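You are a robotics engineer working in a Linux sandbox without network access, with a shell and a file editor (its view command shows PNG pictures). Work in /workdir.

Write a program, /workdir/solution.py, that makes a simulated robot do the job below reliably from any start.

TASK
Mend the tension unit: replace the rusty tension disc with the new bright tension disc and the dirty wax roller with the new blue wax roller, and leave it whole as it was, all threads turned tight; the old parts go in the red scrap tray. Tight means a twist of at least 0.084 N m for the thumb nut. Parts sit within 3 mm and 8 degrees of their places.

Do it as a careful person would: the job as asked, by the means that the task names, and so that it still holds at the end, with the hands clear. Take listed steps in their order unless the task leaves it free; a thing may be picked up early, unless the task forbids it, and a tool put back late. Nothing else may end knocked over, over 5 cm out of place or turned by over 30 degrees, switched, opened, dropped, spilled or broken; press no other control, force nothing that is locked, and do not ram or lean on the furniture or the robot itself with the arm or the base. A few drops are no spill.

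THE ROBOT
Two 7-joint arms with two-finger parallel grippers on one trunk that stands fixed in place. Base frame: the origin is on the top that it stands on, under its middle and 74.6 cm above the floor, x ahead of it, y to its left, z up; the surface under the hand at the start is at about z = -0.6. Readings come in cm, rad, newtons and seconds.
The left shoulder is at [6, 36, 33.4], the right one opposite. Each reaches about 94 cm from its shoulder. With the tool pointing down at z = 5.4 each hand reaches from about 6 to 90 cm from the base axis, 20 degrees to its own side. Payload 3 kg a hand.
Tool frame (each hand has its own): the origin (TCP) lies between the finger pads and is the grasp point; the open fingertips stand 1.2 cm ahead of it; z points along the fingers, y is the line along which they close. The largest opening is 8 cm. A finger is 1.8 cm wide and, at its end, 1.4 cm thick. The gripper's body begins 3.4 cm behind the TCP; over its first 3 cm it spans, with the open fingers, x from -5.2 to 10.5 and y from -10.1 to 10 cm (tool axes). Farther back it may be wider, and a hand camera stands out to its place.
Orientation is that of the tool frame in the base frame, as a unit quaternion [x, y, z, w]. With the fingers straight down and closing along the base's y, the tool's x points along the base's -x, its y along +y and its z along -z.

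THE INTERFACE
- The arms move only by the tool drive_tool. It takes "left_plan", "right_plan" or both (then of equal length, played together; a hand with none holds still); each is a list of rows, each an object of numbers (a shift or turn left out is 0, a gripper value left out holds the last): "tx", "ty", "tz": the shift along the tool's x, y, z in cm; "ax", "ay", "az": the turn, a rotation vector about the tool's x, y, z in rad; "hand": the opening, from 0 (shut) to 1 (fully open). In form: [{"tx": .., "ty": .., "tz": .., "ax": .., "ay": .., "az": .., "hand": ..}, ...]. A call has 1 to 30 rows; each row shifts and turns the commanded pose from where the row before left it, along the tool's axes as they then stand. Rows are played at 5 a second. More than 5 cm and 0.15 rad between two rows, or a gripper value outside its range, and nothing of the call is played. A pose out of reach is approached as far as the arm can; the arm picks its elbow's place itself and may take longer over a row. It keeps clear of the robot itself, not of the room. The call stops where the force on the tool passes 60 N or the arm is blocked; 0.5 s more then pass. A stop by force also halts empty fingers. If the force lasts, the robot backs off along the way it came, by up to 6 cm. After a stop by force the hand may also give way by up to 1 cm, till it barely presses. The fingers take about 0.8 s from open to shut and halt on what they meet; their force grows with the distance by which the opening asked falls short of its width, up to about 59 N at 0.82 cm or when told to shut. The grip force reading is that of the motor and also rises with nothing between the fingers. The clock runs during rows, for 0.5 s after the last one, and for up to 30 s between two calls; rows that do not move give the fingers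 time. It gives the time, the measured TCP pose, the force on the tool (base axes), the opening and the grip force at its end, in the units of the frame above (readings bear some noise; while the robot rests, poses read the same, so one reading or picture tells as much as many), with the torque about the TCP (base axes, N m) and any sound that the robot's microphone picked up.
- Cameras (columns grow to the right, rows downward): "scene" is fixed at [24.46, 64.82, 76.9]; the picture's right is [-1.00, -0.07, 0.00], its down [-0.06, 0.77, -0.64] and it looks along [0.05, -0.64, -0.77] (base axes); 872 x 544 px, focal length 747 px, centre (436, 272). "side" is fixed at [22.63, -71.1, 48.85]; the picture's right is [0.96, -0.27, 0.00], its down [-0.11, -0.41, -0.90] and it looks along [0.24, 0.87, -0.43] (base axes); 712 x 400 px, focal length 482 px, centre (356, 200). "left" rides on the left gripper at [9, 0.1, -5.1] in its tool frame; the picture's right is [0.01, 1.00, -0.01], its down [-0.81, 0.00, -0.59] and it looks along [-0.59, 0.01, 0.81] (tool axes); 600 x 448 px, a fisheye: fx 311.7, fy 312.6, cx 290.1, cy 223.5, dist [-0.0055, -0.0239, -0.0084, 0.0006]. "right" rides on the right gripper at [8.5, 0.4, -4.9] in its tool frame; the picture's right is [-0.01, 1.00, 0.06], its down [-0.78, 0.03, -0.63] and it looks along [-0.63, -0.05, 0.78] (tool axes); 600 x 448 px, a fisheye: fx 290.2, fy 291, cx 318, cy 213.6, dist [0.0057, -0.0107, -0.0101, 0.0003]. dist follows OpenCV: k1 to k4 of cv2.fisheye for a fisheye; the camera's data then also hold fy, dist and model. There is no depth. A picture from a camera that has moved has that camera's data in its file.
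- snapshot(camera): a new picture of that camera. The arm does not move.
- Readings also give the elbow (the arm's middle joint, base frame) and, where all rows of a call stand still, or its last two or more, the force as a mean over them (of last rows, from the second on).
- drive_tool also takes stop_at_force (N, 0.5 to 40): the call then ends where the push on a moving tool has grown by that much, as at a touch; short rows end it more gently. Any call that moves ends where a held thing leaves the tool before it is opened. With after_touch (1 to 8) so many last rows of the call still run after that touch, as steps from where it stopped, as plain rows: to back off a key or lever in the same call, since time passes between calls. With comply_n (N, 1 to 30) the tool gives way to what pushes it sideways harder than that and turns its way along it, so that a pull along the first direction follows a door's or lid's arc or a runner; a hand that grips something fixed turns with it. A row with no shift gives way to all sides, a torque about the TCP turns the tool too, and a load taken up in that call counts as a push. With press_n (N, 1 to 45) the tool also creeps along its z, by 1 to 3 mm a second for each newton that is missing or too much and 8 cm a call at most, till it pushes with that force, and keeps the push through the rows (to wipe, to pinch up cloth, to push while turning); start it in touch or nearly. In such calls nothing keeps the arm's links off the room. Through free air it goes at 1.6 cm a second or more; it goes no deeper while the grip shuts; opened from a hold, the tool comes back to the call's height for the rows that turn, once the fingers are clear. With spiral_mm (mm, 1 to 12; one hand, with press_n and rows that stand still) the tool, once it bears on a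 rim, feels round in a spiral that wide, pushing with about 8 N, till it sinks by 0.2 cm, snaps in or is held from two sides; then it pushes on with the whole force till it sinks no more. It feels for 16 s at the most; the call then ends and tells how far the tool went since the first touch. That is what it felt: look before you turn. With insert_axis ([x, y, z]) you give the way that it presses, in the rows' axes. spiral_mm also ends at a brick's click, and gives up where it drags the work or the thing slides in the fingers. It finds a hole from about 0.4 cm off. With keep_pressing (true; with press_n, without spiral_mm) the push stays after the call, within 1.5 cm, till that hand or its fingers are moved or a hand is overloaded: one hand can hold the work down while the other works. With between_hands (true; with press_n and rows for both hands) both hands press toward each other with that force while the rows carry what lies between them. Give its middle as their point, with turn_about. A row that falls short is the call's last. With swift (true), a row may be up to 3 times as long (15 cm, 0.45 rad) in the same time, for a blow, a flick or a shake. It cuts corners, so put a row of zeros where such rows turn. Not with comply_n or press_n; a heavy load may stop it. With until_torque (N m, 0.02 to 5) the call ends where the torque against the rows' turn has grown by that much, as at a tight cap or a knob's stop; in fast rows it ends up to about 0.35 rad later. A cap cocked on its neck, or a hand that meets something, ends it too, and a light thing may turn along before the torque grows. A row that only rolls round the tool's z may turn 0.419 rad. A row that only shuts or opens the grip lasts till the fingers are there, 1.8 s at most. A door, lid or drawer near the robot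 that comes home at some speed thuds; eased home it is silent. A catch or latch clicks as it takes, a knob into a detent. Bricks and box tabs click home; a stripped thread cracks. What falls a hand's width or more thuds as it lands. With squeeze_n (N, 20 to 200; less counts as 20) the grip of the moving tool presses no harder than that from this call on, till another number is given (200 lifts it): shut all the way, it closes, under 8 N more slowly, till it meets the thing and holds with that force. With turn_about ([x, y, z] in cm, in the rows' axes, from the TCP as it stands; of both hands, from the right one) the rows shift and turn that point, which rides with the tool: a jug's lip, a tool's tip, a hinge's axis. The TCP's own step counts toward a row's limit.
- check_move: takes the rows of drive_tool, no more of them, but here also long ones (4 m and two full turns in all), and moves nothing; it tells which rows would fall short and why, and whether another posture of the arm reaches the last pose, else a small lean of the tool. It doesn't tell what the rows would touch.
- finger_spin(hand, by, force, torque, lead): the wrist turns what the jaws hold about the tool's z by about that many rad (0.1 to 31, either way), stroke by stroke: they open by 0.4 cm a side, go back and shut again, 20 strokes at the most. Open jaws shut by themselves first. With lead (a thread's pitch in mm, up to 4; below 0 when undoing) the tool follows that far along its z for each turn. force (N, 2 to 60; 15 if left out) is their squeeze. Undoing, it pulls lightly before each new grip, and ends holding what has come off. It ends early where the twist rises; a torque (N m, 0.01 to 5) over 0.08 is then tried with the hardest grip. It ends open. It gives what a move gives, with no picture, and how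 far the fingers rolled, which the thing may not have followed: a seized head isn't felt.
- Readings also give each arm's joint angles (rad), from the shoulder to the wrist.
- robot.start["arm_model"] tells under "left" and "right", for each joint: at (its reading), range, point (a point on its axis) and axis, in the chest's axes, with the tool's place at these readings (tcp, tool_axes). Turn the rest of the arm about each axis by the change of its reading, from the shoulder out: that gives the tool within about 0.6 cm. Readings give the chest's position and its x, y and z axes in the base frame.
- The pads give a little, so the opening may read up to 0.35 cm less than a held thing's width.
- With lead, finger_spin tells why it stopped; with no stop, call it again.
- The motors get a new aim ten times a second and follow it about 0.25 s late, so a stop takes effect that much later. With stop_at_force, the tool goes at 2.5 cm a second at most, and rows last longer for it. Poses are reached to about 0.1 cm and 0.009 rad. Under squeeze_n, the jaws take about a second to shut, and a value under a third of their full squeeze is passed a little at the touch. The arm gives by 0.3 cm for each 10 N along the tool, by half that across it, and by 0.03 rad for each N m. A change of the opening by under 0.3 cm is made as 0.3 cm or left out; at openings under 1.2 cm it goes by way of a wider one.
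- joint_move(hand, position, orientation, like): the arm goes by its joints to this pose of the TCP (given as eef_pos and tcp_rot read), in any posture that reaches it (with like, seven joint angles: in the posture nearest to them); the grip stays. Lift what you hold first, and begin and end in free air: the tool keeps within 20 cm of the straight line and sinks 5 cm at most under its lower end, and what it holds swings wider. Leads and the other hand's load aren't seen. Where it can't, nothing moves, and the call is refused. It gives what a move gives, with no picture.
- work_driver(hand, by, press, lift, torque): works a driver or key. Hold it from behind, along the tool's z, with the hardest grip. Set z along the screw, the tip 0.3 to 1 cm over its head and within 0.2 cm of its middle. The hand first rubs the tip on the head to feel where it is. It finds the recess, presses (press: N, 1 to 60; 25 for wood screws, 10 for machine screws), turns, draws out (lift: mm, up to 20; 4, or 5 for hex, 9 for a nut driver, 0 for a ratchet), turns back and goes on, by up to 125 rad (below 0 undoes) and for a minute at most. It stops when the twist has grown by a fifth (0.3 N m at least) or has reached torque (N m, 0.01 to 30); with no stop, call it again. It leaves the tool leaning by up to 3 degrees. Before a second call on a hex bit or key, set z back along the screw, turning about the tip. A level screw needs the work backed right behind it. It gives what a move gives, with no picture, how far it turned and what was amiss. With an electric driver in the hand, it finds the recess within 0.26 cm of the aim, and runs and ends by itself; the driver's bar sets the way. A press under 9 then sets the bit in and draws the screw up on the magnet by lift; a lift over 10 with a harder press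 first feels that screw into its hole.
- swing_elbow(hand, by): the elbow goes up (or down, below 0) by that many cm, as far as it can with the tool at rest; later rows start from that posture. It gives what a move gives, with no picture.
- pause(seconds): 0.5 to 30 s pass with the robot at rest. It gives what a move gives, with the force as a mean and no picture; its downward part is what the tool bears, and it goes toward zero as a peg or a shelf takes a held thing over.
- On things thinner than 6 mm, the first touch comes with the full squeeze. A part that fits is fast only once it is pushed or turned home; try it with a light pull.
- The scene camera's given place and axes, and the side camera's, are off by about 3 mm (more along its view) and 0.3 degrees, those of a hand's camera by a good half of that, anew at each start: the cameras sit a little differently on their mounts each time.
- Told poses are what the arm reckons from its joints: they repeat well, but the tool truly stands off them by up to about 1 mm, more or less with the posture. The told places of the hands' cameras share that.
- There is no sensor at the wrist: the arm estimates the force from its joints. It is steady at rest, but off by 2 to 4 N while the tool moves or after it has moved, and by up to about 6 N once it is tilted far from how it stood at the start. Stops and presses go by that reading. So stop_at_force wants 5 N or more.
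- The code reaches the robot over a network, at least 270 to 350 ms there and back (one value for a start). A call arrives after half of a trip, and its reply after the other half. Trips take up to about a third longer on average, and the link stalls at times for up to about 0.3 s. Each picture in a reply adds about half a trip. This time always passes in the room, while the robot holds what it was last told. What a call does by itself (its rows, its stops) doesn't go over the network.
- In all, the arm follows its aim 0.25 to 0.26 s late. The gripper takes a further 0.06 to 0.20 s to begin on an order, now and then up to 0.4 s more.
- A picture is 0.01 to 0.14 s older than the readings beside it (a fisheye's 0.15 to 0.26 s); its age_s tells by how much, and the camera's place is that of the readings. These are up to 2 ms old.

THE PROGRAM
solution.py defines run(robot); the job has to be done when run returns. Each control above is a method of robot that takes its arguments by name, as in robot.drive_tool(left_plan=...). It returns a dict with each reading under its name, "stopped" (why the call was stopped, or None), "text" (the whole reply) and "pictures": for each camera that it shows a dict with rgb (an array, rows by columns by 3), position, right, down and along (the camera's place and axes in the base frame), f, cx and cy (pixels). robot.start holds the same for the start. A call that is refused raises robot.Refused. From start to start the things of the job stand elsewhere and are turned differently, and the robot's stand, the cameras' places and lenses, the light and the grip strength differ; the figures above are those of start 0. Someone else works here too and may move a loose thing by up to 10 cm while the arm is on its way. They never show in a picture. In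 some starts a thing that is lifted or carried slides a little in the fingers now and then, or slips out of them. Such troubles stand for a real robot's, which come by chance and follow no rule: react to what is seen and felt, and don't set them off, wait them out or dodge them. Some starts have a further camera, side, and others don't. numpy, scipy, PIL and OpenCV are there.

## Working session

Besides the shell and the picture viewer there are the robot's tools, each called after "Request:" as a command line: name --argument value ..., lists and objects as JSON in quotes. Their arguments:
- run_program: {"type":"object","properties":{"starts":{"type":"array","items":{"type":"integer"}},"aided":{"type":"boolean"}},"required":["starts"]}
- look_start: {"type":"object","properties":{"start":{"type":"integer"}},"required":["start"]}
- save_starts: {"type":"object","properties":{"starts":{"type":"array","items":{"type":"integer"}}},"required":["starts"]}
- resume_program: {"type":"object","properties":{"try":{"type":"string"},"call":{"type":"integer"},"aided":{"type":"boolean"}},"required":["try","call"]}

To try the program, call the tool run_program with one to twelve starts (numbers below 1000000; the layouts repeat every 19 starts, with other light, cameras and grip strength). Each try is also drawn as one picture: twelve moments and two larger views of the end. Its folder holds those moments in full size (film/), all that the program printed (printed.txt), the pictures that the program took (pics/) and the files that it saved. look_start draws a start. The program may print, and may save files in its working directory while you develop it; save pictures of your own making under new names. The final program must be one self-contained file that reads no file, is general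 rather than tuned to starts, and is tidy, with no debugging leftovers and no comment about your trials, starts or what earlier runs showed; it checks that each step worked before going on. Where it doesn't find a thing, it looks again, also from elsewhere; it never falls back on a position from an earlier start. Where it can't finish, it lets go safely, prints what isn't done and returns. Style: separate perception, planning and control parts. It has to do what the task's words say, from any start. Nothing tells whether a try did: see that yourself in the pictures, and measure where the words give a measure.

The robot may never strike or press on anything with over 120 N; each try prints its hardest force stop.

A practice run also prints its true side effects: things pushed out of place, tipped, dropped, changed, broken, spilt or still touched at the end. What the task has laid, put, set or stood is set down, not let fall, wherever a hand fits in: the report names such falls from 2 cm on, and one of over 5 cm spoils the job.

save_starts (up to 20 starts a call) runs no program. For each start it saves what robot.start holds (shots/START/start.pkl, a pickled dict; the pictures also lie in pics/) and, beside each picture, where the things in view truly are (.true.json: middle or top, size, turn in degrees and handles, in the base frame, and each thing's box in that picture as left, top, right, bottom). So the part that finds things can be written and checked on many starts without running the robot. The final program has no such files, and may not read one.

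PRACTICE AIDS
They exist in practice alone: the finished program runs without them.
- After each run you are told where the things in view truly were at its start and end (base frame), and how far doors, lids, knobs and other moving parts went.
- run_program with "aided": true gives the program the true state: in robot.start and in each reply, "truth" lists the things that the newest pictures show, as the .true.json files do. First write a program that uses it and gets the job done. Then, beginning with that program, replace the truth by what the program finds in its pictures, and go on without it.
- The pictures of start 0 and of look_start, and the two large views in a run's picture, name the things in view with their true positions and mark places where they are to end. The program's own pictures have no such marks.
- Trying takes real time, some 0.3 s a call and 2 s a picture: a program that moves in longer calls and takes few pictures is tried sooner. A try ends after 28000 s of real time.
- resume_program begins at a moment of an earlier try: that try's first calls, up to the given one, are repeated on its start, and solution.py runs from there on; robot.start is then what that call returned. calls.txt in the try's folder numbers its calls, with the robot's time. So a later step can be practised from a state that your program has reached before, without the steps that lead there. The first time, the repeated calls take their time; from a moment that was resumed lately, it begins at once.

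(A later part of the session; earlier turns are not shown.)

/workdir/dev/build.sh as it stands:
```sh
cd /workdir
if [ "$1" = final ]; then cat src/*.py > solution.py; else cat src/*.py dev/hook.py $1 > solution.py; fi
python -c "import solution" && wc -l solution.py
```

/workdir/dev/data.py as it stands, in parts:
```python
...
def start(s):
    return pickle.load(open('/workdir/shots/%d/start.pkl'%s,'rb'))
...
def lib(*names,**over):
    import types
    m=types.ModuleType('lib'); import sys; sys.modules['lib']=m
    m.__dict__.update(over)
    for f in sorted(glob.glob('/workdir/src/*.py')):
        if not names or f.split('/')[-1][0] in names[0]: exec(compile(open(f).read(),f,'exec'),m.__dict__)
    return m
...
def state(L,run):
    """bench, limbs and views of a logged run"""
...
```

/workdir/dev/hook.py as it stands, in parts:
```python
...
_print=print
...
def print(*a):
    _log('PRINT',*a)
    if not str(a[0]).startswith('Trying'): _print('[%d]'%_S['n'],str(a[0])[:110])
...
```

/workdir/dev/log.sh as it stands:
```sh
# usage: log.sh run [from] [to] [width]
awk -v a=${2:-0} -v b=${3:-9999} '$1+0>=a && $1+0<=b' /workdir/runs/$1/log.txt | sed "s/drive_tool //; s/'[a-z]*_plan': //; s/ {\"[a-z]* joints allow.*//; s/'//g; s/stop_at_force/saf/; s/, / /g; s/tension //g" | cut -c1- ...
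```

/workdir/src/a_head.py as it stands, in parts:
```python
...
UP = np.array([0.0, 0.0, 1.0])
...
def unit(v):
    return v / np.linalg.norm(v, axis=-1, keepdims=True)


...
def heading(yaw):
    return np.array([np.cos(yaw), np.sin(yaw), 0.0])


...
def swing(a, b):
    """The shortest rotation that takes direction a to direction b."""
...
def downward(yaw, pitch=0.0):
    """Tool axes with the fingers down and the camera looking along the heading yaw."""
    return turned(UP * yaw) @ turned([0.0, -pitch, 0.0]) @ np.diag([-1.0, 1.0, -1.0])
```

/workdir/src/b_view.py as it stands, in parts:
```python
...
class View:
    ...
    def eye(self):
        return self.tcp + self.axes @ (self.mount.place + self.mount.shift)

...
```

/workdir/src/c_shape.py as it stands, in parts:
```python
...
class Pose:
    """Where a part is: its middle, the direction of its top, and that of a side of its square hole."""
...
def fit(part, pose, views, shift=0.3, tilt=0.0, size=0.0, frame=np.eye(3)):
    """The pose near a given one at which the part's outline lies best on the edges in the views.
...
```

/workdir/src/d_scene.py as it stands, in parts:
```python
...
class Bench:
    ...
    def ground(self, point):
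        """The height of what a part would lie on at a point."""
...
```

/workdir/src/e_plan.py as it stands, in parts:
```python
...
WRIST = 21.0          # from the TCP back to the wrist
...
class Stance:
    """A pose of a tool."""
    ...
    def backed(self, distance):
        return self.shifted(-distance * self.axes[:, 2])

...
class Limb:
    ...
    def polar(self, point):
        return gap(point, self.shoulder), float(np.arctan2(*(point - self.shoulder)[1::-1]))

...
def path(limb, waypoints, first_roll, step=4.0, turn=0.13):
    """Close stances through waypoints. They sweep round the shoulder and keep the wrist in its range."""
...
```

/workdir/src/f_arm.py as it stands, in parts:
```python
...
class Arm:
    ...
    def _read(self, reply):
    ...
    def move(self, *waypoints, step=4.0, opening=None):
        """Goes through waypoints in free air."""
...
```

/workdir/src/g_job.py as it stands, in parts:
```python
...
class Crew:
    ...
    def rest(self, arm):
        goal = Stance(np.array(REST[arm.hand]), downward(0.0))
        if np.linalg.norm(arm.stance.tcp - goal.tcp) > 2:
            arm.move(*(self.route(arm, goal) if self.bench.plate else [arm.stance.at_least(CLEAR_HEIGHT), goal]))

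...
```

```bash
cd /workdir && sh dev/log.sh 018_start34 240 262 330 | cut -c1-300; echo ...; sh dev/log.sh 018_start34 286 301 200
```

```text
240   872   . check left hand would fall short: row 2 3 4 5 6 7 8 9 (row 2: joint 4 7 at its end (1 is at the shoulder); short by 0.7 cm and 0.454 rad; another posture of the arm rea
241   872   . check left hand would fall short: row 2 3 4 5 6 (row 2: the arm would meet the robots body; short by 1.3 cm and 0.471 rad; another posture of the arm reaches the last pose
242   872   . check left hand would fall short: row 2 3 4 5 6 (row 2: the arm would meet the robots body; short by 1.1 cm and 0.506 rad; another posture of the arm reaches the last pose
243   872   . check left hand would fall short: row 2 3 4 5 6 7 8 9 (row 2: joint 4 7 at its end (1 is at the shoulder); short by 0.7 cm and 0.436 rad; another posture of the arm rea
244   872   . check left hand would fall short: row 2 3 4 5 6 (row 2: joint 4 7 at its end (1 is at the shoulder); short by 0.8 cm and 0.471 rad; another posture of the arm reaches the 
245   872   . check left hand would fall short: row 2 3 4 5 6 7 (row 2: the arm would meet the robots body; short by 1.1 cm and 0.471 rad; another posture of the arm reaches the last p
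246   872   . check left hand would fall short: row 2 3 4 5 6 (row 2: the arm would meet the robots body; short by 0.6 cm and 0.541 rad; another posture of the arm reaches the last pose
247   872   . check left hand would fall short: row 2 3 4 5 6 (row 2: the arm would meet the robots body; short by 1.0 cm and 0.506 rad; another posture of the arm reaches the last pose
248   872   . check left hand would fall short: row 2 3 4 5 6 7 8 (row 2: the arm would meet the robots body; short by 0.8 cm and 0.506 rad; another posture of the arm reaches the las
249   872   . check left hand would fall short: row 2 3 4 5 6 7 8 9 (row 2: joint 4 7 at its end (1 is at the shoulder); short by 0.7 cm and 0.454 rad; another posture of the arm rea
250   872   . check left hand would fall short: row 2 3 4 5 6 7 (row 2: the arm would meet the robots body; short by 0.9 cm and 0.419 rad; another posture of the arm reaches the last p
251   872   . check left hand would fall short: row 2 3 4 5 6 7 8 9 10 (row 2: joint 4 7 at its end (1 is at the shoulder); short by 0.6 cm and 0.401 rad; another posture of the arm
252   872   . check left hand would fall short: row 2 3 4 5 6 (row 2: the arm would meet the robots body; short by 0.6 cm and 0.541 rad; another posture of the arm reaches the last pose
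253   883   . l {29} [32.89 40.38 14.07] F [0.0 0.0 1.0] Tz 0.22 w 8.0 q7 2.077 row 4: the arm was blocked (arm near the robots body) 
254   884 PRINT Trying again: the left hand did not get where it was sent (stopped in row 4 (left hand): the arm was blocked (arm near the robots body); the commanded pose is now the measured one).
254   884 > install blue wax roller
254   884  > thread_on blue wax roller
254   884   > inspect blue wax roller [25.64 41.36  1.74]
255   884    . check left hand would fall short: row 2 3 4 5 6 7 (row 2: the arm would meet the robots body; short by 0.7 cm and 0.559 rad; another posture of the arm reaches the last p
256   884    . check left hand would fall short: row 2 3 4 5 6 (row 2: the arm would meet the robots body; short by 0.9 cm and 0.611 rad; another posture of the arm reaches the last pose
257   884    . check left hand would fall short: row 2 3 4 5 6 (row 2: the arm would meet the robots body; short by 0.7 cm and 0.646 rad; another posture of the arm reaches the last pose
258   884    . check left hand would fall short: row 2 3 4 5 6 (row 2: the arm would meet the robots body; short by 1.0 cm and 0.646 rad; another posture of the arm reaches the last pose
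259   884    . check left hand would fall short: row 2 3 4 5 6 (row 2: the arm would meet the robots body; short by 1.2 cm and 0.698 rad; another posture of the arm reaches the last pose
260   884    . check left hand would fall short: row 2 3 4 5 6 (row 2: the arm would meet the robots body; short by 0.5 cm and 0.646 rad; another posture of the arm reaches the last pose
261   884    . check left hand would fall short: row 2 3 4 5 6 (row 2: the arm would meet the robots body; short by 1.2 cm and 0.593 rad; another posture of the arm reaches the last pose
262   884    . check left hand would fall short: row 2 3 4 5 6 7 (row 2: the arm would meet the robots body; short by 0.7 cm and 0.524 rad; another posture of the arm reaches the last p
...
286   884    . check left hand would fall short: row 2 3 4 5 6 (row 2: joint 4 7 at its end (1 is at the shoulder); short by 1.4 cm and 0.541 rad; no clear posture reaches the last pose 
287   884    . check left hand would fall short: row 2 3 4 5 6 7 (row 2: the arm would meet the robots body; short by 1.0 cm and 0.576 rad; another posture of the arm reaches the last p
288   884    . check left hand would fall short: row 2 3 4 5 6 7 8 9 (row 2: the arm would meet the robots body; short by 1.8 cm and 0.646 rad; another posture of the arm reaches the 
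289   884    . check left hand would fall short: row 2 3 4 5 6 7 (row 2: the arm would meet the robots body; short by 1.0 cm and 0.524 rad; another posture of the arm reaches the last p
290   884    . check left hand would fall short: row 2 3 4 5 6 7 8 (row 2: the arm would meet the robots body; short by 1.3 cm and 0.663 rad; another posture of the arm reaches the las
291   884    . check left hand would fall short: row 2 3 4 5 6 (row 2: the arm would meet the robots body; short by 0.8 cm and 0.646 rad; another posture of the arm reaches the last pose
292   884    . check left hand would fall short: row 2 3 4 5 6 7 8 (row 2: the arm would meet the robots body; short by 1.3 cm and 0.698 rad; another posture of the arm reaches the las
293   884    . check left hand would fall short: row 2 3 4 5 6 7 8 9 (row 2: the arm would meet the robots body; short by 1.3 cm and 0.628 rad; another posture of the arm reaches the 
294   884    . check left hand would fall short: row 2 3 4 5 6 (row 2: the arm would meet the robots body; short by 1.6 cm and 0.698 rad; another posture of the arm reaches the last pose
295   884    . check left hand would fall short: row 2 3 4 5 6 (row 2: the arm would meet the robots body; short by 1.6 cm and 0.593 rad; another posture of the arm reaches the last pose
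296   884    . check left hand would fall short: row 2 3 4 5 6 (row 2: the arm would meet the robots body; short by 1.8 cm and 0.646 rad; another posture of the arm reaches the last pose
297   884    . check left hand would fall short: row 2 3 4 5 6 (row 2: the arm would meet the robots body; short by 1.7 cm and 0.646 rad; another posture of the arm reaches the last pose
298   884    . check left hand would fall short: row 2 3 4 5 6 (row 2: joint 4 7 at its end (1 is at the shoulder); short by 2.1 cm and 0.541 rad; another posture of the arm reaches the 
299   902   . l {27} [32.99 40.44 14.21] F [-0.1 0.3 -0.2] Tz 0.05 w 8.0 q7 2.075  
299   902 PRINT Trying again: the left hand did not get where it was sent (None).
299   902 > install blue wax roller
299   902  > thread_on blue wax roller
300   903   . l {27} [32.98 40.43 14.2] F [0.0 0.1 -0.2] Tz 0.02 w 8.0 q7 2.073  
300   903 PRINT Trying again: the left hand did not get where it was sent (None).
300   903 > install blue wax roller
300   903  > thread_on blue wax roller
301   904   . l {27} [32.98 40.44 14.2] F [-0.1 0.1 -0.2] Tz 0.04 w 8.0 q7 2.073  
301   904 PRINT Trying again: the left hand did not get where it was sent (None).
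301   904 > install blue wax roller
301   904  > thread_on blue wax roller
```

```bash
cd /workdir && cat > dev/log.sh <<'E'
# usage: log.sh run [from] [to] [width]
awk -v a=${2:-0} -v b=${3:-9999} '$1+0>=a && $1+0<=b { if ($4=="check") { if (c++<1) print } else { if (c>1) print "    (" c " checks)"; c=0; print } }' /workdir/runs/$1/log.txt | sed "s/^\(...\) *[0-9]* /\1 /; s/drive_tool //; s/'[a-z]*_plan': //; s/ {\"[a-z]* joints allow.*//; s/'//g; s/stop_at_force/saf/; s/, / /g; s/tension //g; s/\([^ ]\)  */\1 /g" | cut -c1-${4:-190}
E
sh dev/log.sh 018_start34 224 234 330; python - <<'E'
import sys; sys.path.insert(0,'/workdir/dev')
from data import *
np.set_printoptions(precision=2,suppress=True,linewidth=200)
s=start(0); m=s['arm_model']['left']
for k in m: print(k,np.array(m[k]).tolist())
E
ls runs/018_start34/film | tail -5; python dev/mont.py v/t.png 2 0.8 $(ls runs/018_start34/film/*.png | tail -2); cat dev/mont.py
```

```text
224 . r {11} [36.0 -44.88 36.08] F [0.0 2.8 1.6] Tz 0.05 w 5.3 q7 -0.237 
226 . l {10} [29.18 42.81 12.67] F [0.7 0.6 1.1] Tz 0.1 w 8.0 q7 0.003 
227 = pose_at blue wax roller P([25.69 41.39 1.58] ax[-0.02 -0.05 1. ] q0.74 e44) TRUE [25.7 41.3 1.8] t0 y-142.0 @227
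229 . l {27} [32.5 39.61 12.65] F [0.3 0.3 1.2] Tz 0.03 w 8.0 q7 1.969 
230 = pose_at blue wax roller P([25.64 41.36 1.74] ax[-0.01 0. 1. ] q0.73 e49) TRUE [25.7 41.3 1.8] t0 y-142.0 @230
230 = inspect (P([25.64 41.36 1.74] ax[-0. -0. 1.] q0.73 e49),(V227,V230)) TRUE [25.7 41.3 1.8] t0 y-142.0 @230
231 . check left hand would fall short: row 2 3 4 5 6 7 (row 2: joint 4 7 at its end (1 is at the shoulder); short by 0.8 cm and 0.436 rad; another posture of the arm reaches t
at [-0.0199, -0.32236, 0.01501, 2.47139, 0.00576, 0.99327, -0.00855]
range [[-2.86234, 2.86234], [-1.72788, 1.72788], [-2.86234, 2.86234], [0.10472, 3.03687], [-2.86234, 2.86234], [-0.57596, 3.12414], [-3.64774, 2.07694]]
point [[6.0, 36.0, 0.0], [6.0, 36.0, 0.0], [-4.01, 35.8, 29.98], [3.82, 35.83, 32.59], [40.48, 36.11, 18.51], [40.48, 36.11, 18.51], [49.27, 36.18, 7.8]]
axis [[0.0, 0.0, -1.0], [-0.0199, 0.9998, 0.0], [0.3167, 0.0063, -0.9485], [-0.0056, 1.0, 0.0048], [-0.8373, -0.0073, 0.5467], [-0.0088, 1.0, -0.0001], [0.0008, 0.0001, 1.0]]
slides [False, False, False, False, False, False, False]
tcp [49.26, 36.18, -2.2]
tool_axes [[-1.0, -0.0002, 0.0008], [-0.0002, 1.0, -0.0001], [-0.0008, -0.0001, -1.0]]
07_385s.png
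08_456s.png
09_638s.png
10_810s.png
11_916s.png
import sys,glob,os
from PIL import Image, ImageDraw
# usage: mont.py out cols scale files...
out,cols,sc=sys.argv[1],int(sys.argv[2]),float(sys.argv[3]); fs=sys.argv[4:]
ims=[]
for f in fs:
    im=Image.open(f).convert('RGB')
    if ('left' in f or 'right' in f) and '/pics/' in f: im=im.rotate(180)
    im=im.resize((int(im.width*sc),int(im.height*sc)),Image.LANCZOS)
    d=ImageDraw.Draw(im); t='/'.join(f.split('/')[-3:]).replace('pics/',''); d.rectangle([0,0,6*len(t)+4,12],fill=(0,0,0)); d.text((2,0),t,fill=(255,255,0)); ims.append(im)
W=max(i.width for i in ims);H=max(i.height for i in ims)
M=Image.new('RGB',(W*cols,H*((len(ims)+cols-1)//cols)))
for k,i in enumerate(ims): M.paste(i,((k%cols)*W,(k//cols)*H))
M.save(out)
```

View /workdir/v/t.png

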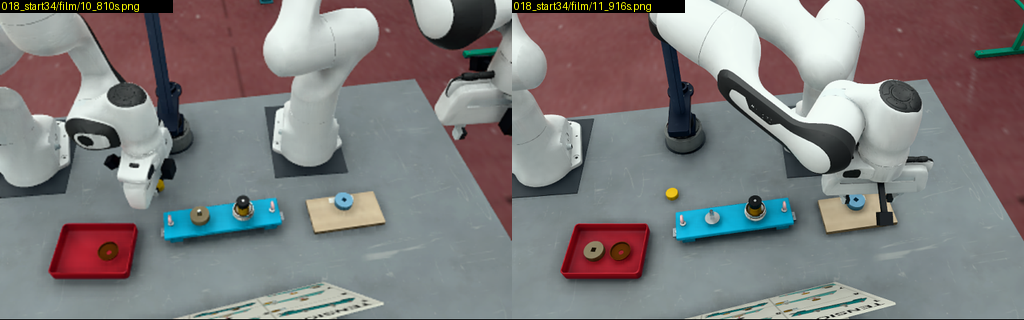

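```bash
cd /workdir && cat > solution.py <<'E'
import numpy as np
def run(robot):
    def p(tag,r): print(tag,r['time_s'],r['left_eef_pos'],r['left_tcp_rot'],r['left_joint angles'],r['left_elbow'],r['stopped'])
    p('start',robot.start)
    for k in range(2):
        try: r=robot.swing_elbow(hand='left',by=30); p('swing',r)
        except robot.Refused as e: print('refused',e)
    print(r['text'][-300:])
    try: p('jm',robot.joint_move(hand='left',position=[45,40,32],orientation=[0,1,0,0],like=[-0.019, -0.323, 0.016, 2.471, 0.005, 0.993, -0.009]))
    except robot.Refused as e: print('refused',e)
E
```

```text
(no output)
```

Request:
resume_program --try "018_start34" --call 299

```text
start 34: the program ran to its end; ended at 908 s after 3 calls; force stops 0; side effects: none; picture: runs/019_start34/film.png
truly, at the start (base frame, cm): bed disc middle [28.0, 17.2, 4.5], turned -86.0 degrees; bright tension disc middle [37.4, 22.3, 0.3], turned -129.0 degrees; tension weight middle [28.0, 17.2, 6.1], turned -86.0 degrees; blue wax roller middle [25.7, 41.3, 1.8], turned -142.0 degrees; thumb nut middle [28.0, 17.2, 8.2], turned -86.0 degrees; retaining cap middle [28.6, 7.4, 6.8], turned -86.0 degrees; rusty tension disc middle [28.0, 17.2, 5.3], turned -86.0 degrees; dirty wax roller middle [28.6, 7.4, 4.9], turned -86.0 degrees; scrap top [33.2, -16.0, 0.2], turned -95.0 degrees; leaflet middle [57.9, 13.1, 13.6], turned -81.0 degrees; red scrap tray middle [33.2, -16.0, 1.3], turned -95.0 degrees
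truly, at the end (base frame, cm): bed disc middle [28.0, 17.2, 4.5], turned -83.0 degrees; bright tension disc middle [28.0, 17.2, 5.3], turned 151.0 degrees; tension weight middle [28.0, 17.2, 6.1], turned -90.0 degrees; blue wax roller middle [25.7, 41.3, 1.8], turned -142.0 degrees; thumb nut middle [28.0, 17.2, 8.2], turned -157.0 degrees; retaining cap middle [18.6, -2.6, 0.5], turned -71.0 degrees; rusty tension disc middle [33.4, -13.3, 0.7], turned -113.0 degrees; dirty wax roller middle [33.0, -18.9, 1.0], turned -101.0 degrees; scrap top [33.2, -16.0, 0.2], turned -95.0 degrees; leaflet middle [57.9, 13.1, 13.6], turned -81.0 degrees
start 901.8 [32.98, 40.44, 14.21] [1.0, -0.023, 0.0, 0.0] [-1.171, -1.262, 1.424, 2.995, 1.379, 1.288, 2.075] [1.9, 5.39, 44.2] None
swing 902.9 [32.97, 40.43, 14.2] [1.0, -0.023, 0.0, 0.001] [-1.171, -1.262, 1.422, 2.995, 1.379, 1.288, 2.073] [2.01, 5.4, 44.21] None
swing 904.0 [32.97, 40.44, 14.2] [1.0, -0.023, 0.0, 0.001] [-1.171, -1.262, 1.422, 2.995, 1.379, 1.288, 2.073] [2.01, 5.4, 44.21] None
orque: [-0.19, -0.1, 0.03]
right_gripper_width: 5.3
right_grasp_force: 0.1
right_joint angles: [-0.209, -0.784, -0.065, 2.688, -0.052, 1.237, -0.237]
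right_elbow: [-10.2, -33.11, 61.6]
chest position: [-0.01, 0.01, 33.4]
chest axes: [[1.0, 0.0, 0.0], [0.0, 1.0, 0.0], [0.0, 0.0, 1.0]]
stops so far: 1
jm 908.0 [44.99, 39.96, 31.96] [0.002, 1.0, 0.001, 0.001] [-0.096, -0.466, -0.005, 2.578, -0.005, 1.028, -0.099] [-0.8, 35.4, 65.3] None
```

```bash
cd /workdir && sh dev/log.sh 018_start33 268 277 200; echo; sh dev/log.sh 018_start36 278 290 200
```

```text
268 . l {7} [36.98 36.61 12.52] F [-0.4 1.7 0.5] Tz 0.11 w 7.98 q7 -0.276 
269 = pose_at blue wax roller P([39.92 35.79 0.38] ax[ 0.03 -0.01 1. ] q0.64 e43) TRUE [40.0 35.8 0.6] t0 y52.0 @269
269 = inspect (P([39.92 35.79 0.38] ax[0. 0. 1.] q0.64 e43),(V266,V269)) TRUE [40.0 35.8 0.6] t0 y52.0 @269
270 > reach_for left blue wax roller S([39.92 35.79 1.07] yaw-0.00 z[-0. -0.])
271 . l {5} [39.97 35.74 12.46] F [-0.4 1.5 -0.2] Tz 0.03 w 5.98 q7 -0.009 
272 . l {18 saf: 10} [40.02 35.8 3.85] F [-1.6 1.9 0.0] Tz 0.17 w 5.48 q7 0.054 
274 . l {10 saf: 6.0} [40.04 35.83 1.12] F [-0.1 1.1 1.1] Tz 0.06 w 5.48 q7 0.047 row 10: the force on the tool passed its limit at 60 N (the readings are from after the stop) 
275 = reach_for P([39.95 35.76 0.32] ax[ 0. -0. 1.] q0.58 e38) TRUE [40.0 35.8 0.6] t0 y52.0 @275
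275 > take left blue wax roller
276 . l {3 squeeze_n: 30} [40.03 35.82 1.11] F [-0.4 1.5 1.4] Tz 0.05 w 4.03 q7 0.047 
277 . l {7} [40.02 35.84 12.48] F [-0.7 1.2 -1.0] Tz 0.12 w 4.03 q7 -0.019 
277 > lay_aside left

278 . r {8 saf: 14} [34.5 5.54 7.4] F [-1.0 0.6 0.9] Tz -0.13 w 2.82 q7 -0.082 row 6: touch 
280 . r {11 saf: 26} [34.49 5.56 7.2] F [0.4 3.0 1.6] Tz 0.01 w 2.82 q7 -0.086 row 11: touch 
282 . r {13 saf: 40} [34.53 5.61 6.88] F [-5.1 -5.8 37.4] Tz 0.05 w 2.82 q7 -0.08 {heard: snap}
283 . r {2} [34.52 5.61 6.87] F [-0.6 1.4 0.3] Tz 0.01 w 3.93 q7 -0.072 
284 . r {5} [34.45 5.32 10.94] F [0.8 2.5 -1.4] Tz -0.11 w 3.93 q7 -0.089 
284 PRINT Trying again: the right hand did not get where it was sent (None).
284 > install_cap
284 > thread_on retaining cap
284 > inspect retaining cap [34.52 5.64 6.09]
286 . r {7} [36.38 8.83 12.5] F [-1.1 0.2 -0.8] Tz 0.02 w 8.01 q7 -0.026 
287 = pose_at retaining cap P([34.48 5.49 6.68] ax[-0.05 -0.09 0.99] q0.94 e29) TRUE [34.4 5.5 6.5] t0 y-96.0 @287
287 = pose_at retaining cap P([35.2 16.23 2.49] ax[-0.24 -0.59 -0.77] q0.31 e8) TRUE [34.4 5.5 6.5] t0 y-96.0 @287
287 > inspect_post retaining cap
289 . r {7} [32.98 2.92 12.5] F [0.4 1.8 0.0] Tz 0.01 w 8.01 q7 -0.054 
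```

```bash
cd /workdir && cat > dev/x_elbow.py <<'E'
def _experiment(job):
    arm=job.helper; R=arm.robot
    job.rest(job.worker); job.rest(arm)
    def p(tag,r=None):
        r=arm._read(r or R.pause(seconds=0.5)); w=arm.stance.backed(WRIST).tcp; side=np.cross(UP,heading(arm.limb.polar(w)[1]))
        _print(tag,'t%.0f'%r['time_s'],'yaw%.1f'%arm.stance.yaw,np.array(r['left_joint angles']),'out %.0f'%((np.array(r['left_elbow'])-arm.limb.shoulder)@side),'z%.0f'%r['left_elbow'][2],arm.stance.tcp,r['stopped'] or '')
    for x,swing_it in ((33,True),(33,False),(45,False)):
        p('reset',R.joint_move(hand='left',position=[45,40,32],orientation=[0,1,0,0],like=[0,-0.3,0,2.5,0,1,0]))
        arm.move(Stance(np.array([x,40,13.]),downward(0))); p('at')
        for y in (-0.8,-1.6,0,1.0,2.0,3.0):
            try: arm.move(Stance(np.array([x,40,13.]),downward(y)))
            except Mishap as e: _print(e); break
            p(' turn')
            if swing_it: p(' swing',R.swing_elbow(hand='left',by=30))
E
sh dev/build.sh dev/x_elbow.py; python - <<'E'
import sys; sys.path.insert(0,'/workdir/dev')
from data import *
np.set_printoptions(precision=2,suppress=True,linewidth=200)
L=lib()
for run,ns in (('018_start30',(230,233)),('018_start33',(266,269,273))):
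    b,limbs,V=state(L,run)
    for n in ns:
        v=V[n]; T=np.array(v.rec['truth']['blue wax roller']['centre']); fr=L.swing(L.UP,L.unit(v.eye-T))
        p=L.fit(L.NEW_ROLLER,L.Pose(T,scale=b.scale),[v],(.4,.4,.7),0.05,frame=fr); s=L.unit(p.middle-v.eye)
        print(run,n,p.middle-T,'%.2f'%p.score,'at ground',v.eye+s*(b.ground(T)+.77*b.scale-v.eye[2])/s[2]-T)
E
```

```text
1728 solution.py
018_start30 230 [-0.27  0.22 -0.17] 0.77 at ground [-0.3   0.22  0.1 ]
018_start30 233 [-0.41 -0.01 -0.5 ] 0.76 at ground [-0.3  -0.43  0.1 ]
018_start33 266 [-0.07 -0.03 -0.52] 0.93 at ground [-0.12 -0.02  0.06]
018_start33 269 [ 0.25 -0.12 -0.65] 0.80 at ground [-0.21  0.02  0.06]
018_start33 273 [ 0.27 -0.01 -0.57] 0.73 at ground [-0.34  0.02  0.06]
```

Request:
run_program --starts '[34]' --aided true

```text
start 34: the program ran to its end; ended at 76 s after 31 calls; force stops 0; side effects: none; picture: runs/020_start34/film.png
truly, at the start (base frame, cm): bed disc middle [28.0, 17.2, 4.5], turned -86.0 degrees; bright tension disc middle [37.4, 22.3, 0.3], turned -129.0 degrees; tension weight middle [28.0, 17.2, 6.1], turned -86.0 degrees; blue wax roller middle [25.7, 41.3, 1.8], turned -142.0 degrees; thumb nut middle [28.0, 17.2, 8.2], turned -86.0 degrees; retaining cap middle [28.6, 7.4, 6.8], turned -86.0 degrees; rusty tension disc middle [28.0, 17.2, 5.3], turned -86.0 degrees; dirty wax roller middle [28.6, 7.4, 4.9], turned -86.0 degrees; scrap top [33.2, -16.0, 0.2], turned -95.0 degrees; leaflet middle [57.9, 13.1, 13.6], turned -81.0 degrees; red scrap tray middle [33.2, -16.0, 1.3], turned -95.0 degrees
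truly, at the end (base frame, cm): bed disc middle [28.0, 17.2, 4.5], turned -86.0 degrees; bright tension disc middle [37.4, 22.3, 0.3], turned -129.0 degrees; tension weight middle [28.0, 17.2, 6.1], turned -86.0 degrees; blue wax roller middle [25.7, 41.3, 1.8], turned -142.0 degrees; thumb nut middle [28.0, 17.2, 8.2], turned -86.0 degrees; retaining cap middle [28.6, 7.4, 6.8], turned -86.0 degrees; rusty tension disc middle [28.0, 17.2, 5.3], turned -86.0 degrees; dirty wax roller middle [28.6, 7.4, 4.9], turned -86.0 degrees; scrap top [33.2, -16.0, 0.2], turned -95.0 degrees; leaflet middle [57.9, 13.1, 13.6], turned -81.0 degrees
reset t9 yaw-0.0 [-0.1  -0.46 -0.    2.57 -0.01  1.03 -0.1 ] out 0 z65 [45.07 39.98 31.93] 
at t14 yaw0.0 [-1.12 -1.    1.39  3.01  1.31  1.03 -0.96] out -26 z52 [32.96 39.92 13.  ] 
 turn t18 yaw-0.8 [-1.1  -0.91  1.35  3.01  1.26  0.95 -1.74] out -24 z54 [32.94 39.96 13.02] 
 swing t19 yaw-0.8 [-1.01 -0.72  1.22  3.03  1.12  0.77 -1.66] out -19 z59 [32.93 39.96 13.02] 
 turn t23 yaw-1.6 [-1.   -0.7   1.21  3.03  1.09  0.74 -2.45] out -19 z60 [33.02 40.   13.03] 
 swing t24 yaw-1.6 [-1.   -0.7   1.21  3.03  1.09  0.74 -2.45] out -19 z60 [33.01 40.   13.03] 
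the left hand did not get where it was sent (None)
reset t34 yaw-0.0 [-0.09 -0.46 -0.01  2.57 -0.01  1.03 -0.1 ] out 0 z65 [44.99 39.96 31.94] 
at t39 yaw0.0 [-1.13 -1.    1.4   3.    1.31  1.03 -0.96] out -26 z52 [33.08 39.96 13.03] 
 turn t43 yaw-0.8 [-1.1  -0.91  1.35  3.01  1.26  0.94 -1.74] out -24 z54 [33.05 39.97 13.03] 
 turn t47 yaw-1.6 [-1.07 -0.82  1.3   3.02  1.2   0.86 -2.51] out -22 z57 [33.02 40.   13.06] 
the left hand did not get where it was sent (None)
reset t56 yaw-0.0 [-0.09 -0.47 -0.01  2.58 -0.    1.03 -0.1 ] out 0 z65 [44.99 40.04 32.04] 
at t60 yaw-0.0 [-0.09 -0.04 -0.01  2.76  0.    0.42 -0.11] out -0 z65 [44.99 39.97 12.97] 
 turn t64 yaw-0.8 [-0.07 -0.04 -0.04  2.75 -0.01  0.43 -0.89] out 0 z65 [45.03 39.98 12.96] 
 turn t67 yaw-1.6 [-0.04 -0.04 -0.07  2.76 -0.01  0.42 -1.7 ] out 0 z65 [44.95 39.99 13.02] 
the left hand did not get where it was sent (None)
```

```bash
cd /workdir && sh dev/log.sh 018_start29 77 200 170 | grep -v ' \. [rl] {[0-9]*} \|saf\|squeeze' | grep -v 'pose_at.* e-\?[0-9])' | head -60; sh dev/log.sh 018_start29 183 184 200
```

```text
 77 PRINT Trying again: the fingers did not close on the rusty disc.
 77 > scrap rusty disc
 87 = likely_places rusty disc ([16.77 0.05 -0.32],[14.73 78.67 -0.32],[ 31.88 -52.92 -0.32]) TRUE [16.8 0.2 -0.4] t0 y-115.0 @87
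 87 > inspect rusty disc [16.77 0.05 -0.32]
 90 = pose_at rusty disc P([16.89 0.25 -1.23] ax[-0.03 -0.06 1. ] q0.58 e61) TRUE [16.8 0.2 -0.4] t0 y-115.0 @90
 93 = pose_at rusty disc P([16.83 0.19 -0.41] ax[-0.02 0.02 1. ] q0.53 e56) TRUE [16.8 0.2 -0.4] t0 y-115.0 @93
 93 = inspect (P([16.83 0.19 -0.41] ax[-0. 0. 1.] q0.53 e56),(V90,V93)) TRUE [16.8 0.2 -0.4] t0 y-115.0 @93
 93 > inspect weight [16.99 0.33 0.39]
 96 = pose_at weight P([16.85 0.24 0.13] ax[ 0.03 -0.01 1. ] q0.87 e40) TRUE [16.8 0.2 0.4] t0 y-115.0 @96
 99 = pose_at weight P([16.84 0.23 0.24] ax[ 0.02 -0.01 1. ] q0.70 e34) TRUE [16.8 0.2 0.4] t0 y-115.0 @99
 99 = inspect (P([16.84 0.23 0.24] ax[0. 0. 1.] q0.70 e34),(V96,V99)) TRUE [16.8 0.2 0.4] t0 y-115.0 @99
100 > reach_for right weight S([16.84 0.23 1.44] yaw0.79 z[-0. -0.])
103 PRINT Trying again: the weight is no longer where it was.
103 > scrap rusty disc
103 > inspect rusty disc [16.83 0.19 -0.41]
106 = pose_at rusty disc P([16.91 0.28 -1.19] ax[-0.04 -0.08 1. ] q0.58 e60) TRUE [16.8 0.2 -0.4] t0 y-115.0 @106
109 = pose_at rusty disc P([16.85 0.24 -0.46] ax[-0.01 0.02 1. ] q0.52 e55) TRUE [16.8 0.2 -0.4] t0 y-115.0 @109
109 = inspect (P([16.85 0.24 -0.46] ax[-0. -0. 1.] q0.52 e55),(V106,V109)) TRUE [16.8 0.2 -0.4] t0 y-115.0 @109
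109 > inspect weight [16.84 0.23 0.24]
112 = pose_at weight P([16.87 0.25 0.17] ax[ 0.03 -0.05 1. ] q0.89 e42) TRUE [16.8 0.2 0.4] t0 y-115.0 @112
115 = pose_at weight P([16.88 0.23 0.25] ax[-0. -0.03 1. ] q0.71 e34) TRUE [16.8 0.2 0.4] t0 y-115.0 @115
115 = inspect (P([16.88 0.23 0.25] ax[0. 0. 1.] q0.71 e34),(V112,V115)) TRUE [16.8 0.2 0.4] t0 y-115.0 @115
116 > reach_for right weight S([16.88 0.23 1.45] yaw0.79 z[-0. -0.])
120 = reach_for P([16.88 0.22 0.3 ] ax[0. 0. 1.] q0.67 e33) TRUE [16.8 0.2 0.4] t0 y-115.0 @120
120 > take right weight
122 > lay_aside right
123 = in_hand weight was [-0.01 -0. 1.34] now P([-0.07 -0.05 1.27] ax[ 0.02 0. -1. ] q0.51 e23) TRUE [-0.02 0.01 1.28] t0
126 = in_hand weight was [-0.07 -0.05 1.27] now P([-0.23 -0.01 1.48] ax[-0.06 -0. -1. ] q0.56 e27) TRUE [0.07 0.05 1.2 ] t2
132 PRINT Trying again: the rusty disc lay under the weight.
132 > scrap rusty disc
132 > inspect rusty disc [16.85 0.24 -0.46]
135 = pose_at rusty disc P([15.74 9.72 -1.21] ax[-0. -0.2 0.98] q0.56 e63) TRUE [15.7 9.3 -0.4] t0 y-160.0 @135
136 . check right hand would fall short: row 2 3 (row 2: the arm would meet the other arm; short by 1.1 cm and 0.035 rad; another posture of the arm reaches the last pose
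142 = pose_at rusty disc P([15.8 9.24 -0.39] ax[ 0.04 -0.01 1. ] q0.52 e54) TRUE [15.7 9.3 -0.4] t0 y-160.0 @142
142 = inspect (P([15.8 9.24 -0.39] ax[-0. -0. 1.] q0.52 e54),(V139,V142)) TRUE [15.7 9.3 -0.4] t0 y-160.0 @142
142 > inspect weight [15.98 9.24 0.15]
145 = pose_at weight P([15.71 9.44 0.02] ax[ 0.04 -0.16 0.99] q0.89 e41) TRUE [15.7 9.3 0.4] t0 y-160.0 @145
148 = pose_at weight P([15.75 9.26 0.3 ] ax[-0.02 0.02 1. ] q0.72 e35) TRUE [15.7 9.3 0.4] t0 y-160.0 @148
148 = inspect (P([15.75 9.26 0.3 ] ax[ 0. -0. 1.] q0.72 e35),(V145,V148)) TRUE [15.7 9.3 0.4] t0 y-160.0 @148
149 > reach_for right weight S([15.75 9.26 1.5 ] yaw-0.00 z[-0. 0.])
152 PRINT Trying again: the weight is no longer where it was.
152 > scrap rusty disc
152 > inspect rusty disc [15.8 9.24 -0.39]
155 = pose_at rusty disc P([15.79 9.36 -1.24] ax[-0.02 -0.1 1. ] q0.60 e62) TRUE [15.7 9.3 -0.4] t0 y-160.0 @155
158 = pose_at rusty disc P([15.76 9.3 -0.51] ax[-0. 0.06 1. ] q0.51 e55) TRUE [15.7 9.3 -0.4] t0 y-160.0 @158
158 = inspect (P([15.76 9.3 -0.51] ax[-0. 0. 1.] q0.51 e55),(V155,V158)) TRUE [15.7 9.3 -0.4] t0 y-160.0 @158
158 > inspect weight [15.75 9.26 0.3 ]
159 . check right hand would fall short: row 2 (row 2: the arm would meet the other arm; short by 0.7 cm and 0.052 rad; another posture of the arm reaches the last pose)
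162 = pose_at weight P([15.79 9.42 0.16] ax[-0.02 -0.16 0.99] q0.91 e42) TRUE [15.7 9.3 0.4] t0 y-160.0 @162
165 = pose_at weight P([15.78 9.29 0.27] ax[-0.02 -0.03 1. ] q0.74 e36) TRUE [15.7 9.3 0.4] t0 y-160.0 @165
165 = inspect (P([15.78 9.29 0.27] ax[ 0. -0. 1.] q0.74 e36),(V162,V165)) TRUE [15.7 9.3 0.4] t0 y-160.0 @165
166 > reach_for right weight S([15.78 9.29 1.47] yaw-0.00 z[-0. 0.])
170 = reach_for P([15.77 9.26 0.31] ax[ 0. -0. 1.] q0.68 e34) TRUE [15.7 9.3 0.4] t0 y-160.0 @170
170 > take right weight
172 > lay_aside right
173 = in_hand weight was [-0. 0. 1.25] now P([-0.03 -0.04 1.16] ax[ 0.02 0.01 -1. ] q0.57 e28) TRUE [ 0.08 -0.07 1.15] t0
176 = in_hand weight was [-0.03 -0.04 1.16] now P([-0.05 -0.04 1.17] ax[ 0.02 0. -1. ] q0.59 e29) TRUE [ 0.01 -0. 1.11] t1
182 PRINT Trying again: the rusty disc lay under the weight.
182 > scrap rusty disc
182 > inspect rusty disc [15.76 9.3 -0.51]
184 . r {8} [17.37 10.33 11.79] F [-0.2 1.1 1.4] Tz 0.0 w 7.99 q7 -0.112 
184 PRINT Trying again: the right hand did not get where it was sent (None).
184 > scrap rusty disc
```

```bash
cd /workdir && sh dev/log.sh 018_start29 185 196 170 | grep 'pose_at' | head -3;  sh dev/log.sh 018_start32 74 92 170 | grep 'reach_for\|likely'; sh dev/log.sh 018_start29 340 367 170 | grep -v 'pose_at'; cat > solution.py <<'E'
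import numpy as np
def run(robot):
    def d(tag,rows,**k):
        r=robot.drive_tool(right_plan=rows,**k)
        T={t['name']:t for t in r['truth'] if isinstance(t,dict)}
        if tag: print(tag,r['right_eef_pos'][2],r['right_gripper_width'],[T[n]['foot_top_z'] for n in ('tension weight','rusty tension disc') if n in T],end=' | ')
    z=0
    for h in (0.5,0.3,0.15,0,-0.1,0.3):
        print('\nh',h,end=' ')
        d('',[{'tz':(z-h)}]+[{}])
        d('shut',[{'hand':0},{},{}],squeeze_n=30)
        d('up',[{'tz':-0.3}]*5+[{}])
        d('wait',[{}]*10)
        d('',[{'tz':0.3}]*5+[{}])
        d('',[{'hand':0.5},{}]); z=h
E
```

```text
 75 = reach_for P([39.37 19.38 5.07] ax[0. 0. 1.] q0.00 e0) TRUE [22.2 14.7 0.1] t0 y-66.0 @75
 87 = likely_places rusty disc ([22.33 14.6 0.13],[ 16.79 -52.82 0.13],[23.35 83.27 0.13]) TRUE [22.2 14.7 0.1] t0 y-66.0 @87
340 > line_up right S([25.95 17.25 8.05] yaw1.31 z[0. 0.01])
341 . r {3} [25.94 17.27 10.41] F [0.8 -0.3 0.9] Tz 0.0 w 2.57 q7 -0.485 
342 = in_hand thumb nut was [ 0.01 -0.02 0.8 ] now P([-0.01 -0.02 0.83] ax[-0.01 -0.01 -1. ] q0.54 e23) TRUE [0.01 0.03 0.87] t1
343 . r {4} [25.93 17.27 9.73] F [1.0 0.2 1.3] Tz 0.07 w 2.57 q7 -0.482 
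343 = line_up S([25.93 17.24 8.08] yaw1.31 z[0.01 0.01]) TRUE [25.9 17.3 8.8] t0 y90.0 @343
344 . r {7 saf: 6.0} [25.94 17.23 8.99] F [1.1 0.4 1.8] Tz -0.05 w 2.57 q7 -0.487 row 7: touch 
346 . r {5 press_n: 8 spiral_mm: 2} [25.94 17.23 8.98] F [1.9 -8.4 10.8] Tz 0.06 w 2.57 q7 -0.51 {the right tool went since the first touch: [0.0 0.0 0.0]}
347 . r {3} [25.93 17.23 8.99] F [3.7 -5.1 1.1] Tz 0.07 w 2.57 q7 -0.517 
347 > line_up right S([25.93 17.24 8.08] yaw1.31 z[0.01 0.01])
348 . r {3} [25.86 17.45 10.46] F [0.2 0.5 -0.1] Tz -0.01 w 2.57 q7 -0.499 
349 = in_hand thumb nut was [-0.01 -0.02 0.83] now P([-0.01 -0.01 0.84] ax[-0.02 0.01 -1. ] q0.58 e26) TRUE [-0.06 -0.05 0.9 ] t0
350 . r {4} [25.98 17.27 9.79] F [0.8 -0.5 2.3] Tz 0.01 w 2.57 q7 -0.538 
350 = line_up S([25.96 17.23 8.09] yaw1.31 z[-0.01 0.02]) TRUE [25.9 17.3 8.8] t1 y90.0 @350
351 . r {7 saf: 6.0} [25.94 17.21 9.0] F [0.8 1.3 3.6] Tz -0.01 w 2.57 q7 -0.538 row 7: touch 
353 . r {5 press_n: 8 spiral_mm: 4} [25.95 17.21 9.0] F [0.0 0.6 3.7] Tz -0.02 w 2.57 q7 -0.545 row 5: it sank and bears again or is held from two sides {the right tool w
355 . r {6} [25.95 17.22 10.56] F [0.7 0.4 1.6] Tz -0.08 w 2.57 q7 -0.527 
356 . r {2} [25.98 17.21 11.8] F [-0.3 0.5 1.3] Tz -0.11 w 2.57 q7 -0.511 
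356 > lay_aside right
357 = in_hand thumb nut was [-0.01 -0.01 0.84] now P([-0.04 -0.04 0.86] ax[-0.02 0.01 -1. ] q0.58 e25) TRUE [-0.09 -0.04 0.86] t0
359 . r {7} [14.88 17.23 11.91] F [0.0 1.2 2.5] Tz -0.04 w 2.57 q7 0.188 
360 = in_hand thumb nut was [-0.04 -0.04 0.86] now P([-0.04 -0.02 0.86] ax[-0.01 0.03 -1. ] q0.56 e24) TRUE [-0.06 0.04 0.89] t1
361 . r {5} [14.95 17.21 4.15] F [1.7 -1.0 2.8] Tz -0.1 w 2.57 q7 0.079 
362 . r {12 saf: 6.0} [14.92 17.15 1.41] F [1.3 -0.5 3.5] Tz -0.01 w 2.57 q7 0.077 
363 . r {15 saf: 6.0} [14.89 17.13 0.69] F [0.5 -1.3 4.6] Tz -0.06 w 2.57 q7 0.066 row 9: touch 
365 . r {2} [14.89 17.13 0.68] F [0.6 -1.1 3.8] Tz -0.04 w 3.67 q7 0.066 
366 . r {7} [14.88 17.14 11.86] F [1.9 1.4 0.4] Tz -0.09 w 3.67 q7 0.243 
366 PRINT Trying again: the thumb nut did not go on its post as it was held.
366 > install_nut
366 > thread_on thumb nut
366 > inspect thumb nut [14.94 17.16 -0.17]
367 . check right hand would fall short: row 5 6 (row 5: the arm would meet the other arm; short by 4.3 cm and 0.314 rad; another posture of the arm reaches the last pose
```

Request:
resume_program --try "016_start29" --call 57 --aided true

```text
start 29: the program ran to its end; ended at 394 s after 36 calls; force stops 0; side effects: the hand isn't clear of tu bed; picture: runs/021_start29/film.png
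truly, at the start (base frame, cm): bed disc middle [25.9, 17.3, 3.7], turned -85.0 degrees; bright tension disc middle [42.1, 49.7, -0.4], turned -161.0 degrees; tension weight middle [25.9, 17.3, 5.2], turned -85.0 degrees; blue wax roller middle [35.4, 39.4, -0.1], turned 175.0 degrees; thumb nut middle [25.9, 17.3, 7.2], turned -85.0 degrees; retaining cap middle [26.8, 7.9, 5.8], turned -85.0 degrees; rusty tension disc middle [25.9, 17.3, 4.5], turned -85.0 degrees; dirty wax roller middle [26.8, 7.9, 4.1], turned -85.0 degrees; scrap top [28.5, -15.7, -0.4], turned -86.0 degrees; leaflet middle [55.4, 14.3, 12.1], turned -80.0 degrees; red scrap tray middle [28.5, -15.7, 0.6], turned -86.0 degrees
truly, at the end (base frame, cm): bed disc middle [25.9, 17.3, 3.7], turned -86.0 degrees; bright tension disc middle [42.1, 49.7, -0.4], turned -161.0 degrees; tension weight middle [26.0, 17.2, 5.2], turned -86.0 degrees; blue wax roller middle [35.4, 39.4, -0.1], turned 175.0 degrees; thumb nut middle [14.9, 17.2, -0.3], turned 60.0 degrees; retaining cap middle [26.8, 7.9, 5.8], turned -85.0 degrees; rusty tension disc middle [26.0, 17.2, 4.5], turned -86.0 degrees; dirty wax roller middle [26.8, 7.9, 4.1], turned -85.0 degrees; scrap top [28.5, -15.7, -0.4], turned -86.0 degrees; leaflet middle [55.4, 14.3, 12.1], turned -80.0 degrees; red scrap tray middle [28.5, -15.7, 0.6], turned -86.0 degrees

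h 0.5 shut 6.88 2.5 [[4.2, 6.1], [4.0, 4.9]] | up 8.41 2.5 [[5.7, 7.7], [5.5, 6.5]] | wait 8.43 2.5 [[5.7, 7.7], [5.5, 6.5]] | 
h 0.3 shut 6.72 2.54 [[4.2, 6.1], [4.0, 4.9]] | up 8.23 2.54 [[5.6, 7.6], [5.4, 6.4]] | wait 8.22 2.54 [[5.6, 7.6], [5.4, 6.4]] | 
h 0.15 shut 6.55 2.54 [[4.2, 6.1], [4.0, 4.9]] | up 8.05 2.54 [[5.6, 7.6], [5.5, 6.4]] | wait 8.04 2.54 [[5.6, 7.6], [5.4, 6.4]] | 
h 0 shut 6.42 2.56 [[4.2, 6.1], [4.0, 4.9]] | up 7.92 2.56 [[5.7, 7.7], [5.5, 6.4]] | wait 7.91 2.56 [[5.7, 7.6], [5.5, 6.4]] | 
h -0.1 shut 6.29 2.56 [[4.2, 6.1], [4.0, 4.9]] | up 7.86 2.56 [[5.7, 7.7], [5.5, 6.5]] | wait 7.84 2.56 [[5.7, 7.7], [5.5, 6.4]] | 
h 0.3 shut 6.7 2.54 [[4.2, 6.1], [4.0, 4.9]] | up 8.2 2.54 [[5.7, 7.7], [5.5, 6.4]] | wait 8.19 2.54 [[5.7, 7.7], [5.5, 6.4]] |
```

```bash
cd /workdir && cat > dev/t_sink.py <<'E'
import sys,re,glob; import numpy as np
R={}
for d in sorted(sum([glob.glob('runs/%s*'%a) for a in sys.argv[1:]],[])):
    try: log=open(d+'/log.txt').read().splitlines()
    except: continue
    for i,l in enumerate(log):
        m=re.search(r'> thread_on (.*)',l)
        if m: cur=m.group(1)
        m=re.search(r'= line_up  S\(\[([^\]]*)\]',l)
        if m:
            z=float(m.group(1).split()[2]); out=[]
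            for k in log[i+1:i+7]:
                if '. drive' not in k or 'squeeze' in k:
                    if '= thread_on' in k: continue
                    break
                if 'stop_at' not in k and 'press' not in k: continue
                out.append('%s%.2f'%('p' if 'press' in k else '',eval(re.search(r'\} (\[[^\]]*\])',k).group(1))[2]-z)+('t' if 'touch' in k else '')+('!' if 'snap' in k else ''))
            R.setdefault(cur,[]).append(d.split('start')[1]+':'+'>'.join(out[1:] or out) if cur!='thumb nut' else d.split('start')[1]+':'+out[0])
for k,v in R.items(): print(k,' '.join(v))
E
python dev/t_sink.py 016 018
cat > solution.py <<'E'
import numpy as np
def run(robot):
    def d(tag,rows,**k):
        r=robot.drive_tool(right_plan=rows,**k)
        T={t['name']:t for t in r['truth'] if isinstance(t,dict)}
        if tag: print(tag,r['right_eef_pos'][2],r['right_wrist_force'],[(T[n]['foot_top_z'][0],T[n]['yaw']) for n in ('tension weight','rusty tension disc','bed disc') if n in T])
    d('shut',[{'hand':0},{},{}],squeeze_n=30)
    d('up',[{'tz':-0.3}]*5+[{}])
    d('roll',[{'az':0.4},{'az':-0.4}]*2+[{}])
    d('side',[{'tx':0.2},{},{'tx':-0.4},{},{'tx':0.2},{}])
    d('shake',[{'tz':0.8},{'tz':-0.8}]*3+[{}],swift=True)
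    d('down',[{'tz':0.3}]*5+[{}])
    d('twist',[{'az':0.1}]*3+[{}])
    d('up',[{'tz':-0.3}]*5+[{}])
E
```

```text
bright tension disc 21:0.09t 22:0.06t 23:0.12t 24:0.04t 25:0.06t 27:0.09t 28:0.05t 29:0.71t>p0.11t 30:0.09t 31:0.05t 32:0.11t 33:0.08t 34:0.18t 35:2.75t>p0.05t 36:0.12t 37:0.00t 38:0.11t
tension weight 21:2.57t>p0.00t 22:2.36t>p-0.06t 23:2.49t>p-0.12t 24:-0.14t 25:-0.06t 27:0.81t>p-0.04t 28:2.42t>p-0.12t 29:2.48t>p-0.03t 30:2.41t>p-0.04t 31:-0.07t 32:0.00t 33:2.39t>p-0.11t 34:-0.04t 35:0.01t 36:2.47t>p-0.18t 37:2.35t>p-0.15t 38:2.45t>p-0.06t
thumb nut 21:0.80t 22:0.98t 22:0.76t 24:0.77 25:0.82t 27:0.89t 28:0.75 29:0.90t 29:0.91t 29:0.91t 29:0.91t 29:1.17t 29:0.90t 29:0.92 29:0.95t 29:0.92t 29:0.93t 29:0.88t 30:0.90t 31:0.78t 32:0.78 33:0.80t 34:0.84 35:0.85 36:0.79t 37:0.72 38:0.82t
blue wax roller 22:1.35t>p-0.06t 24:-0.03t 27:0.08t 28:0.01t 29:0.09t 31:0.01t 32:0.07t 33:0.05t 35:0.06t 36:0.06t 37:-0.07t 38:0.09t
retaining cap 22:0.75 22:0.09t>-0.05t! 24:0.09t>0.09t>-0.10t! 27:0.13t>-0.02t! 28:0.89t 28:p0.08t>0.09t>0.08t>0.11t 28:0.20t>0.20t>0.23t>0.03t! 28:0.13t>0.13t>0.11t>-0.06t! 28:0.12t>0.13t>0.09t>-0.05t! 28:0.32t>0.33t>0.33t>0.14t! 29:0.72t 29:0.16t>0.15t>0.01t! 31:0.06t>-0.08t! 32:0.13t>0.13t>0.12t>-0.02t! 33:0.92t 33:p0.13t>0.13t>0.14t>-0.02t! 35:0.10t>0.11t>-0.03t! 36:0.12t>0.08t>-0.12t>-0.44! 36:0.94t 36:p0.05t>0.06t>0.04t>-0.09t 37:0.01t>-0.13t! 38:0.13t>0.12t>-0.02t!
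```

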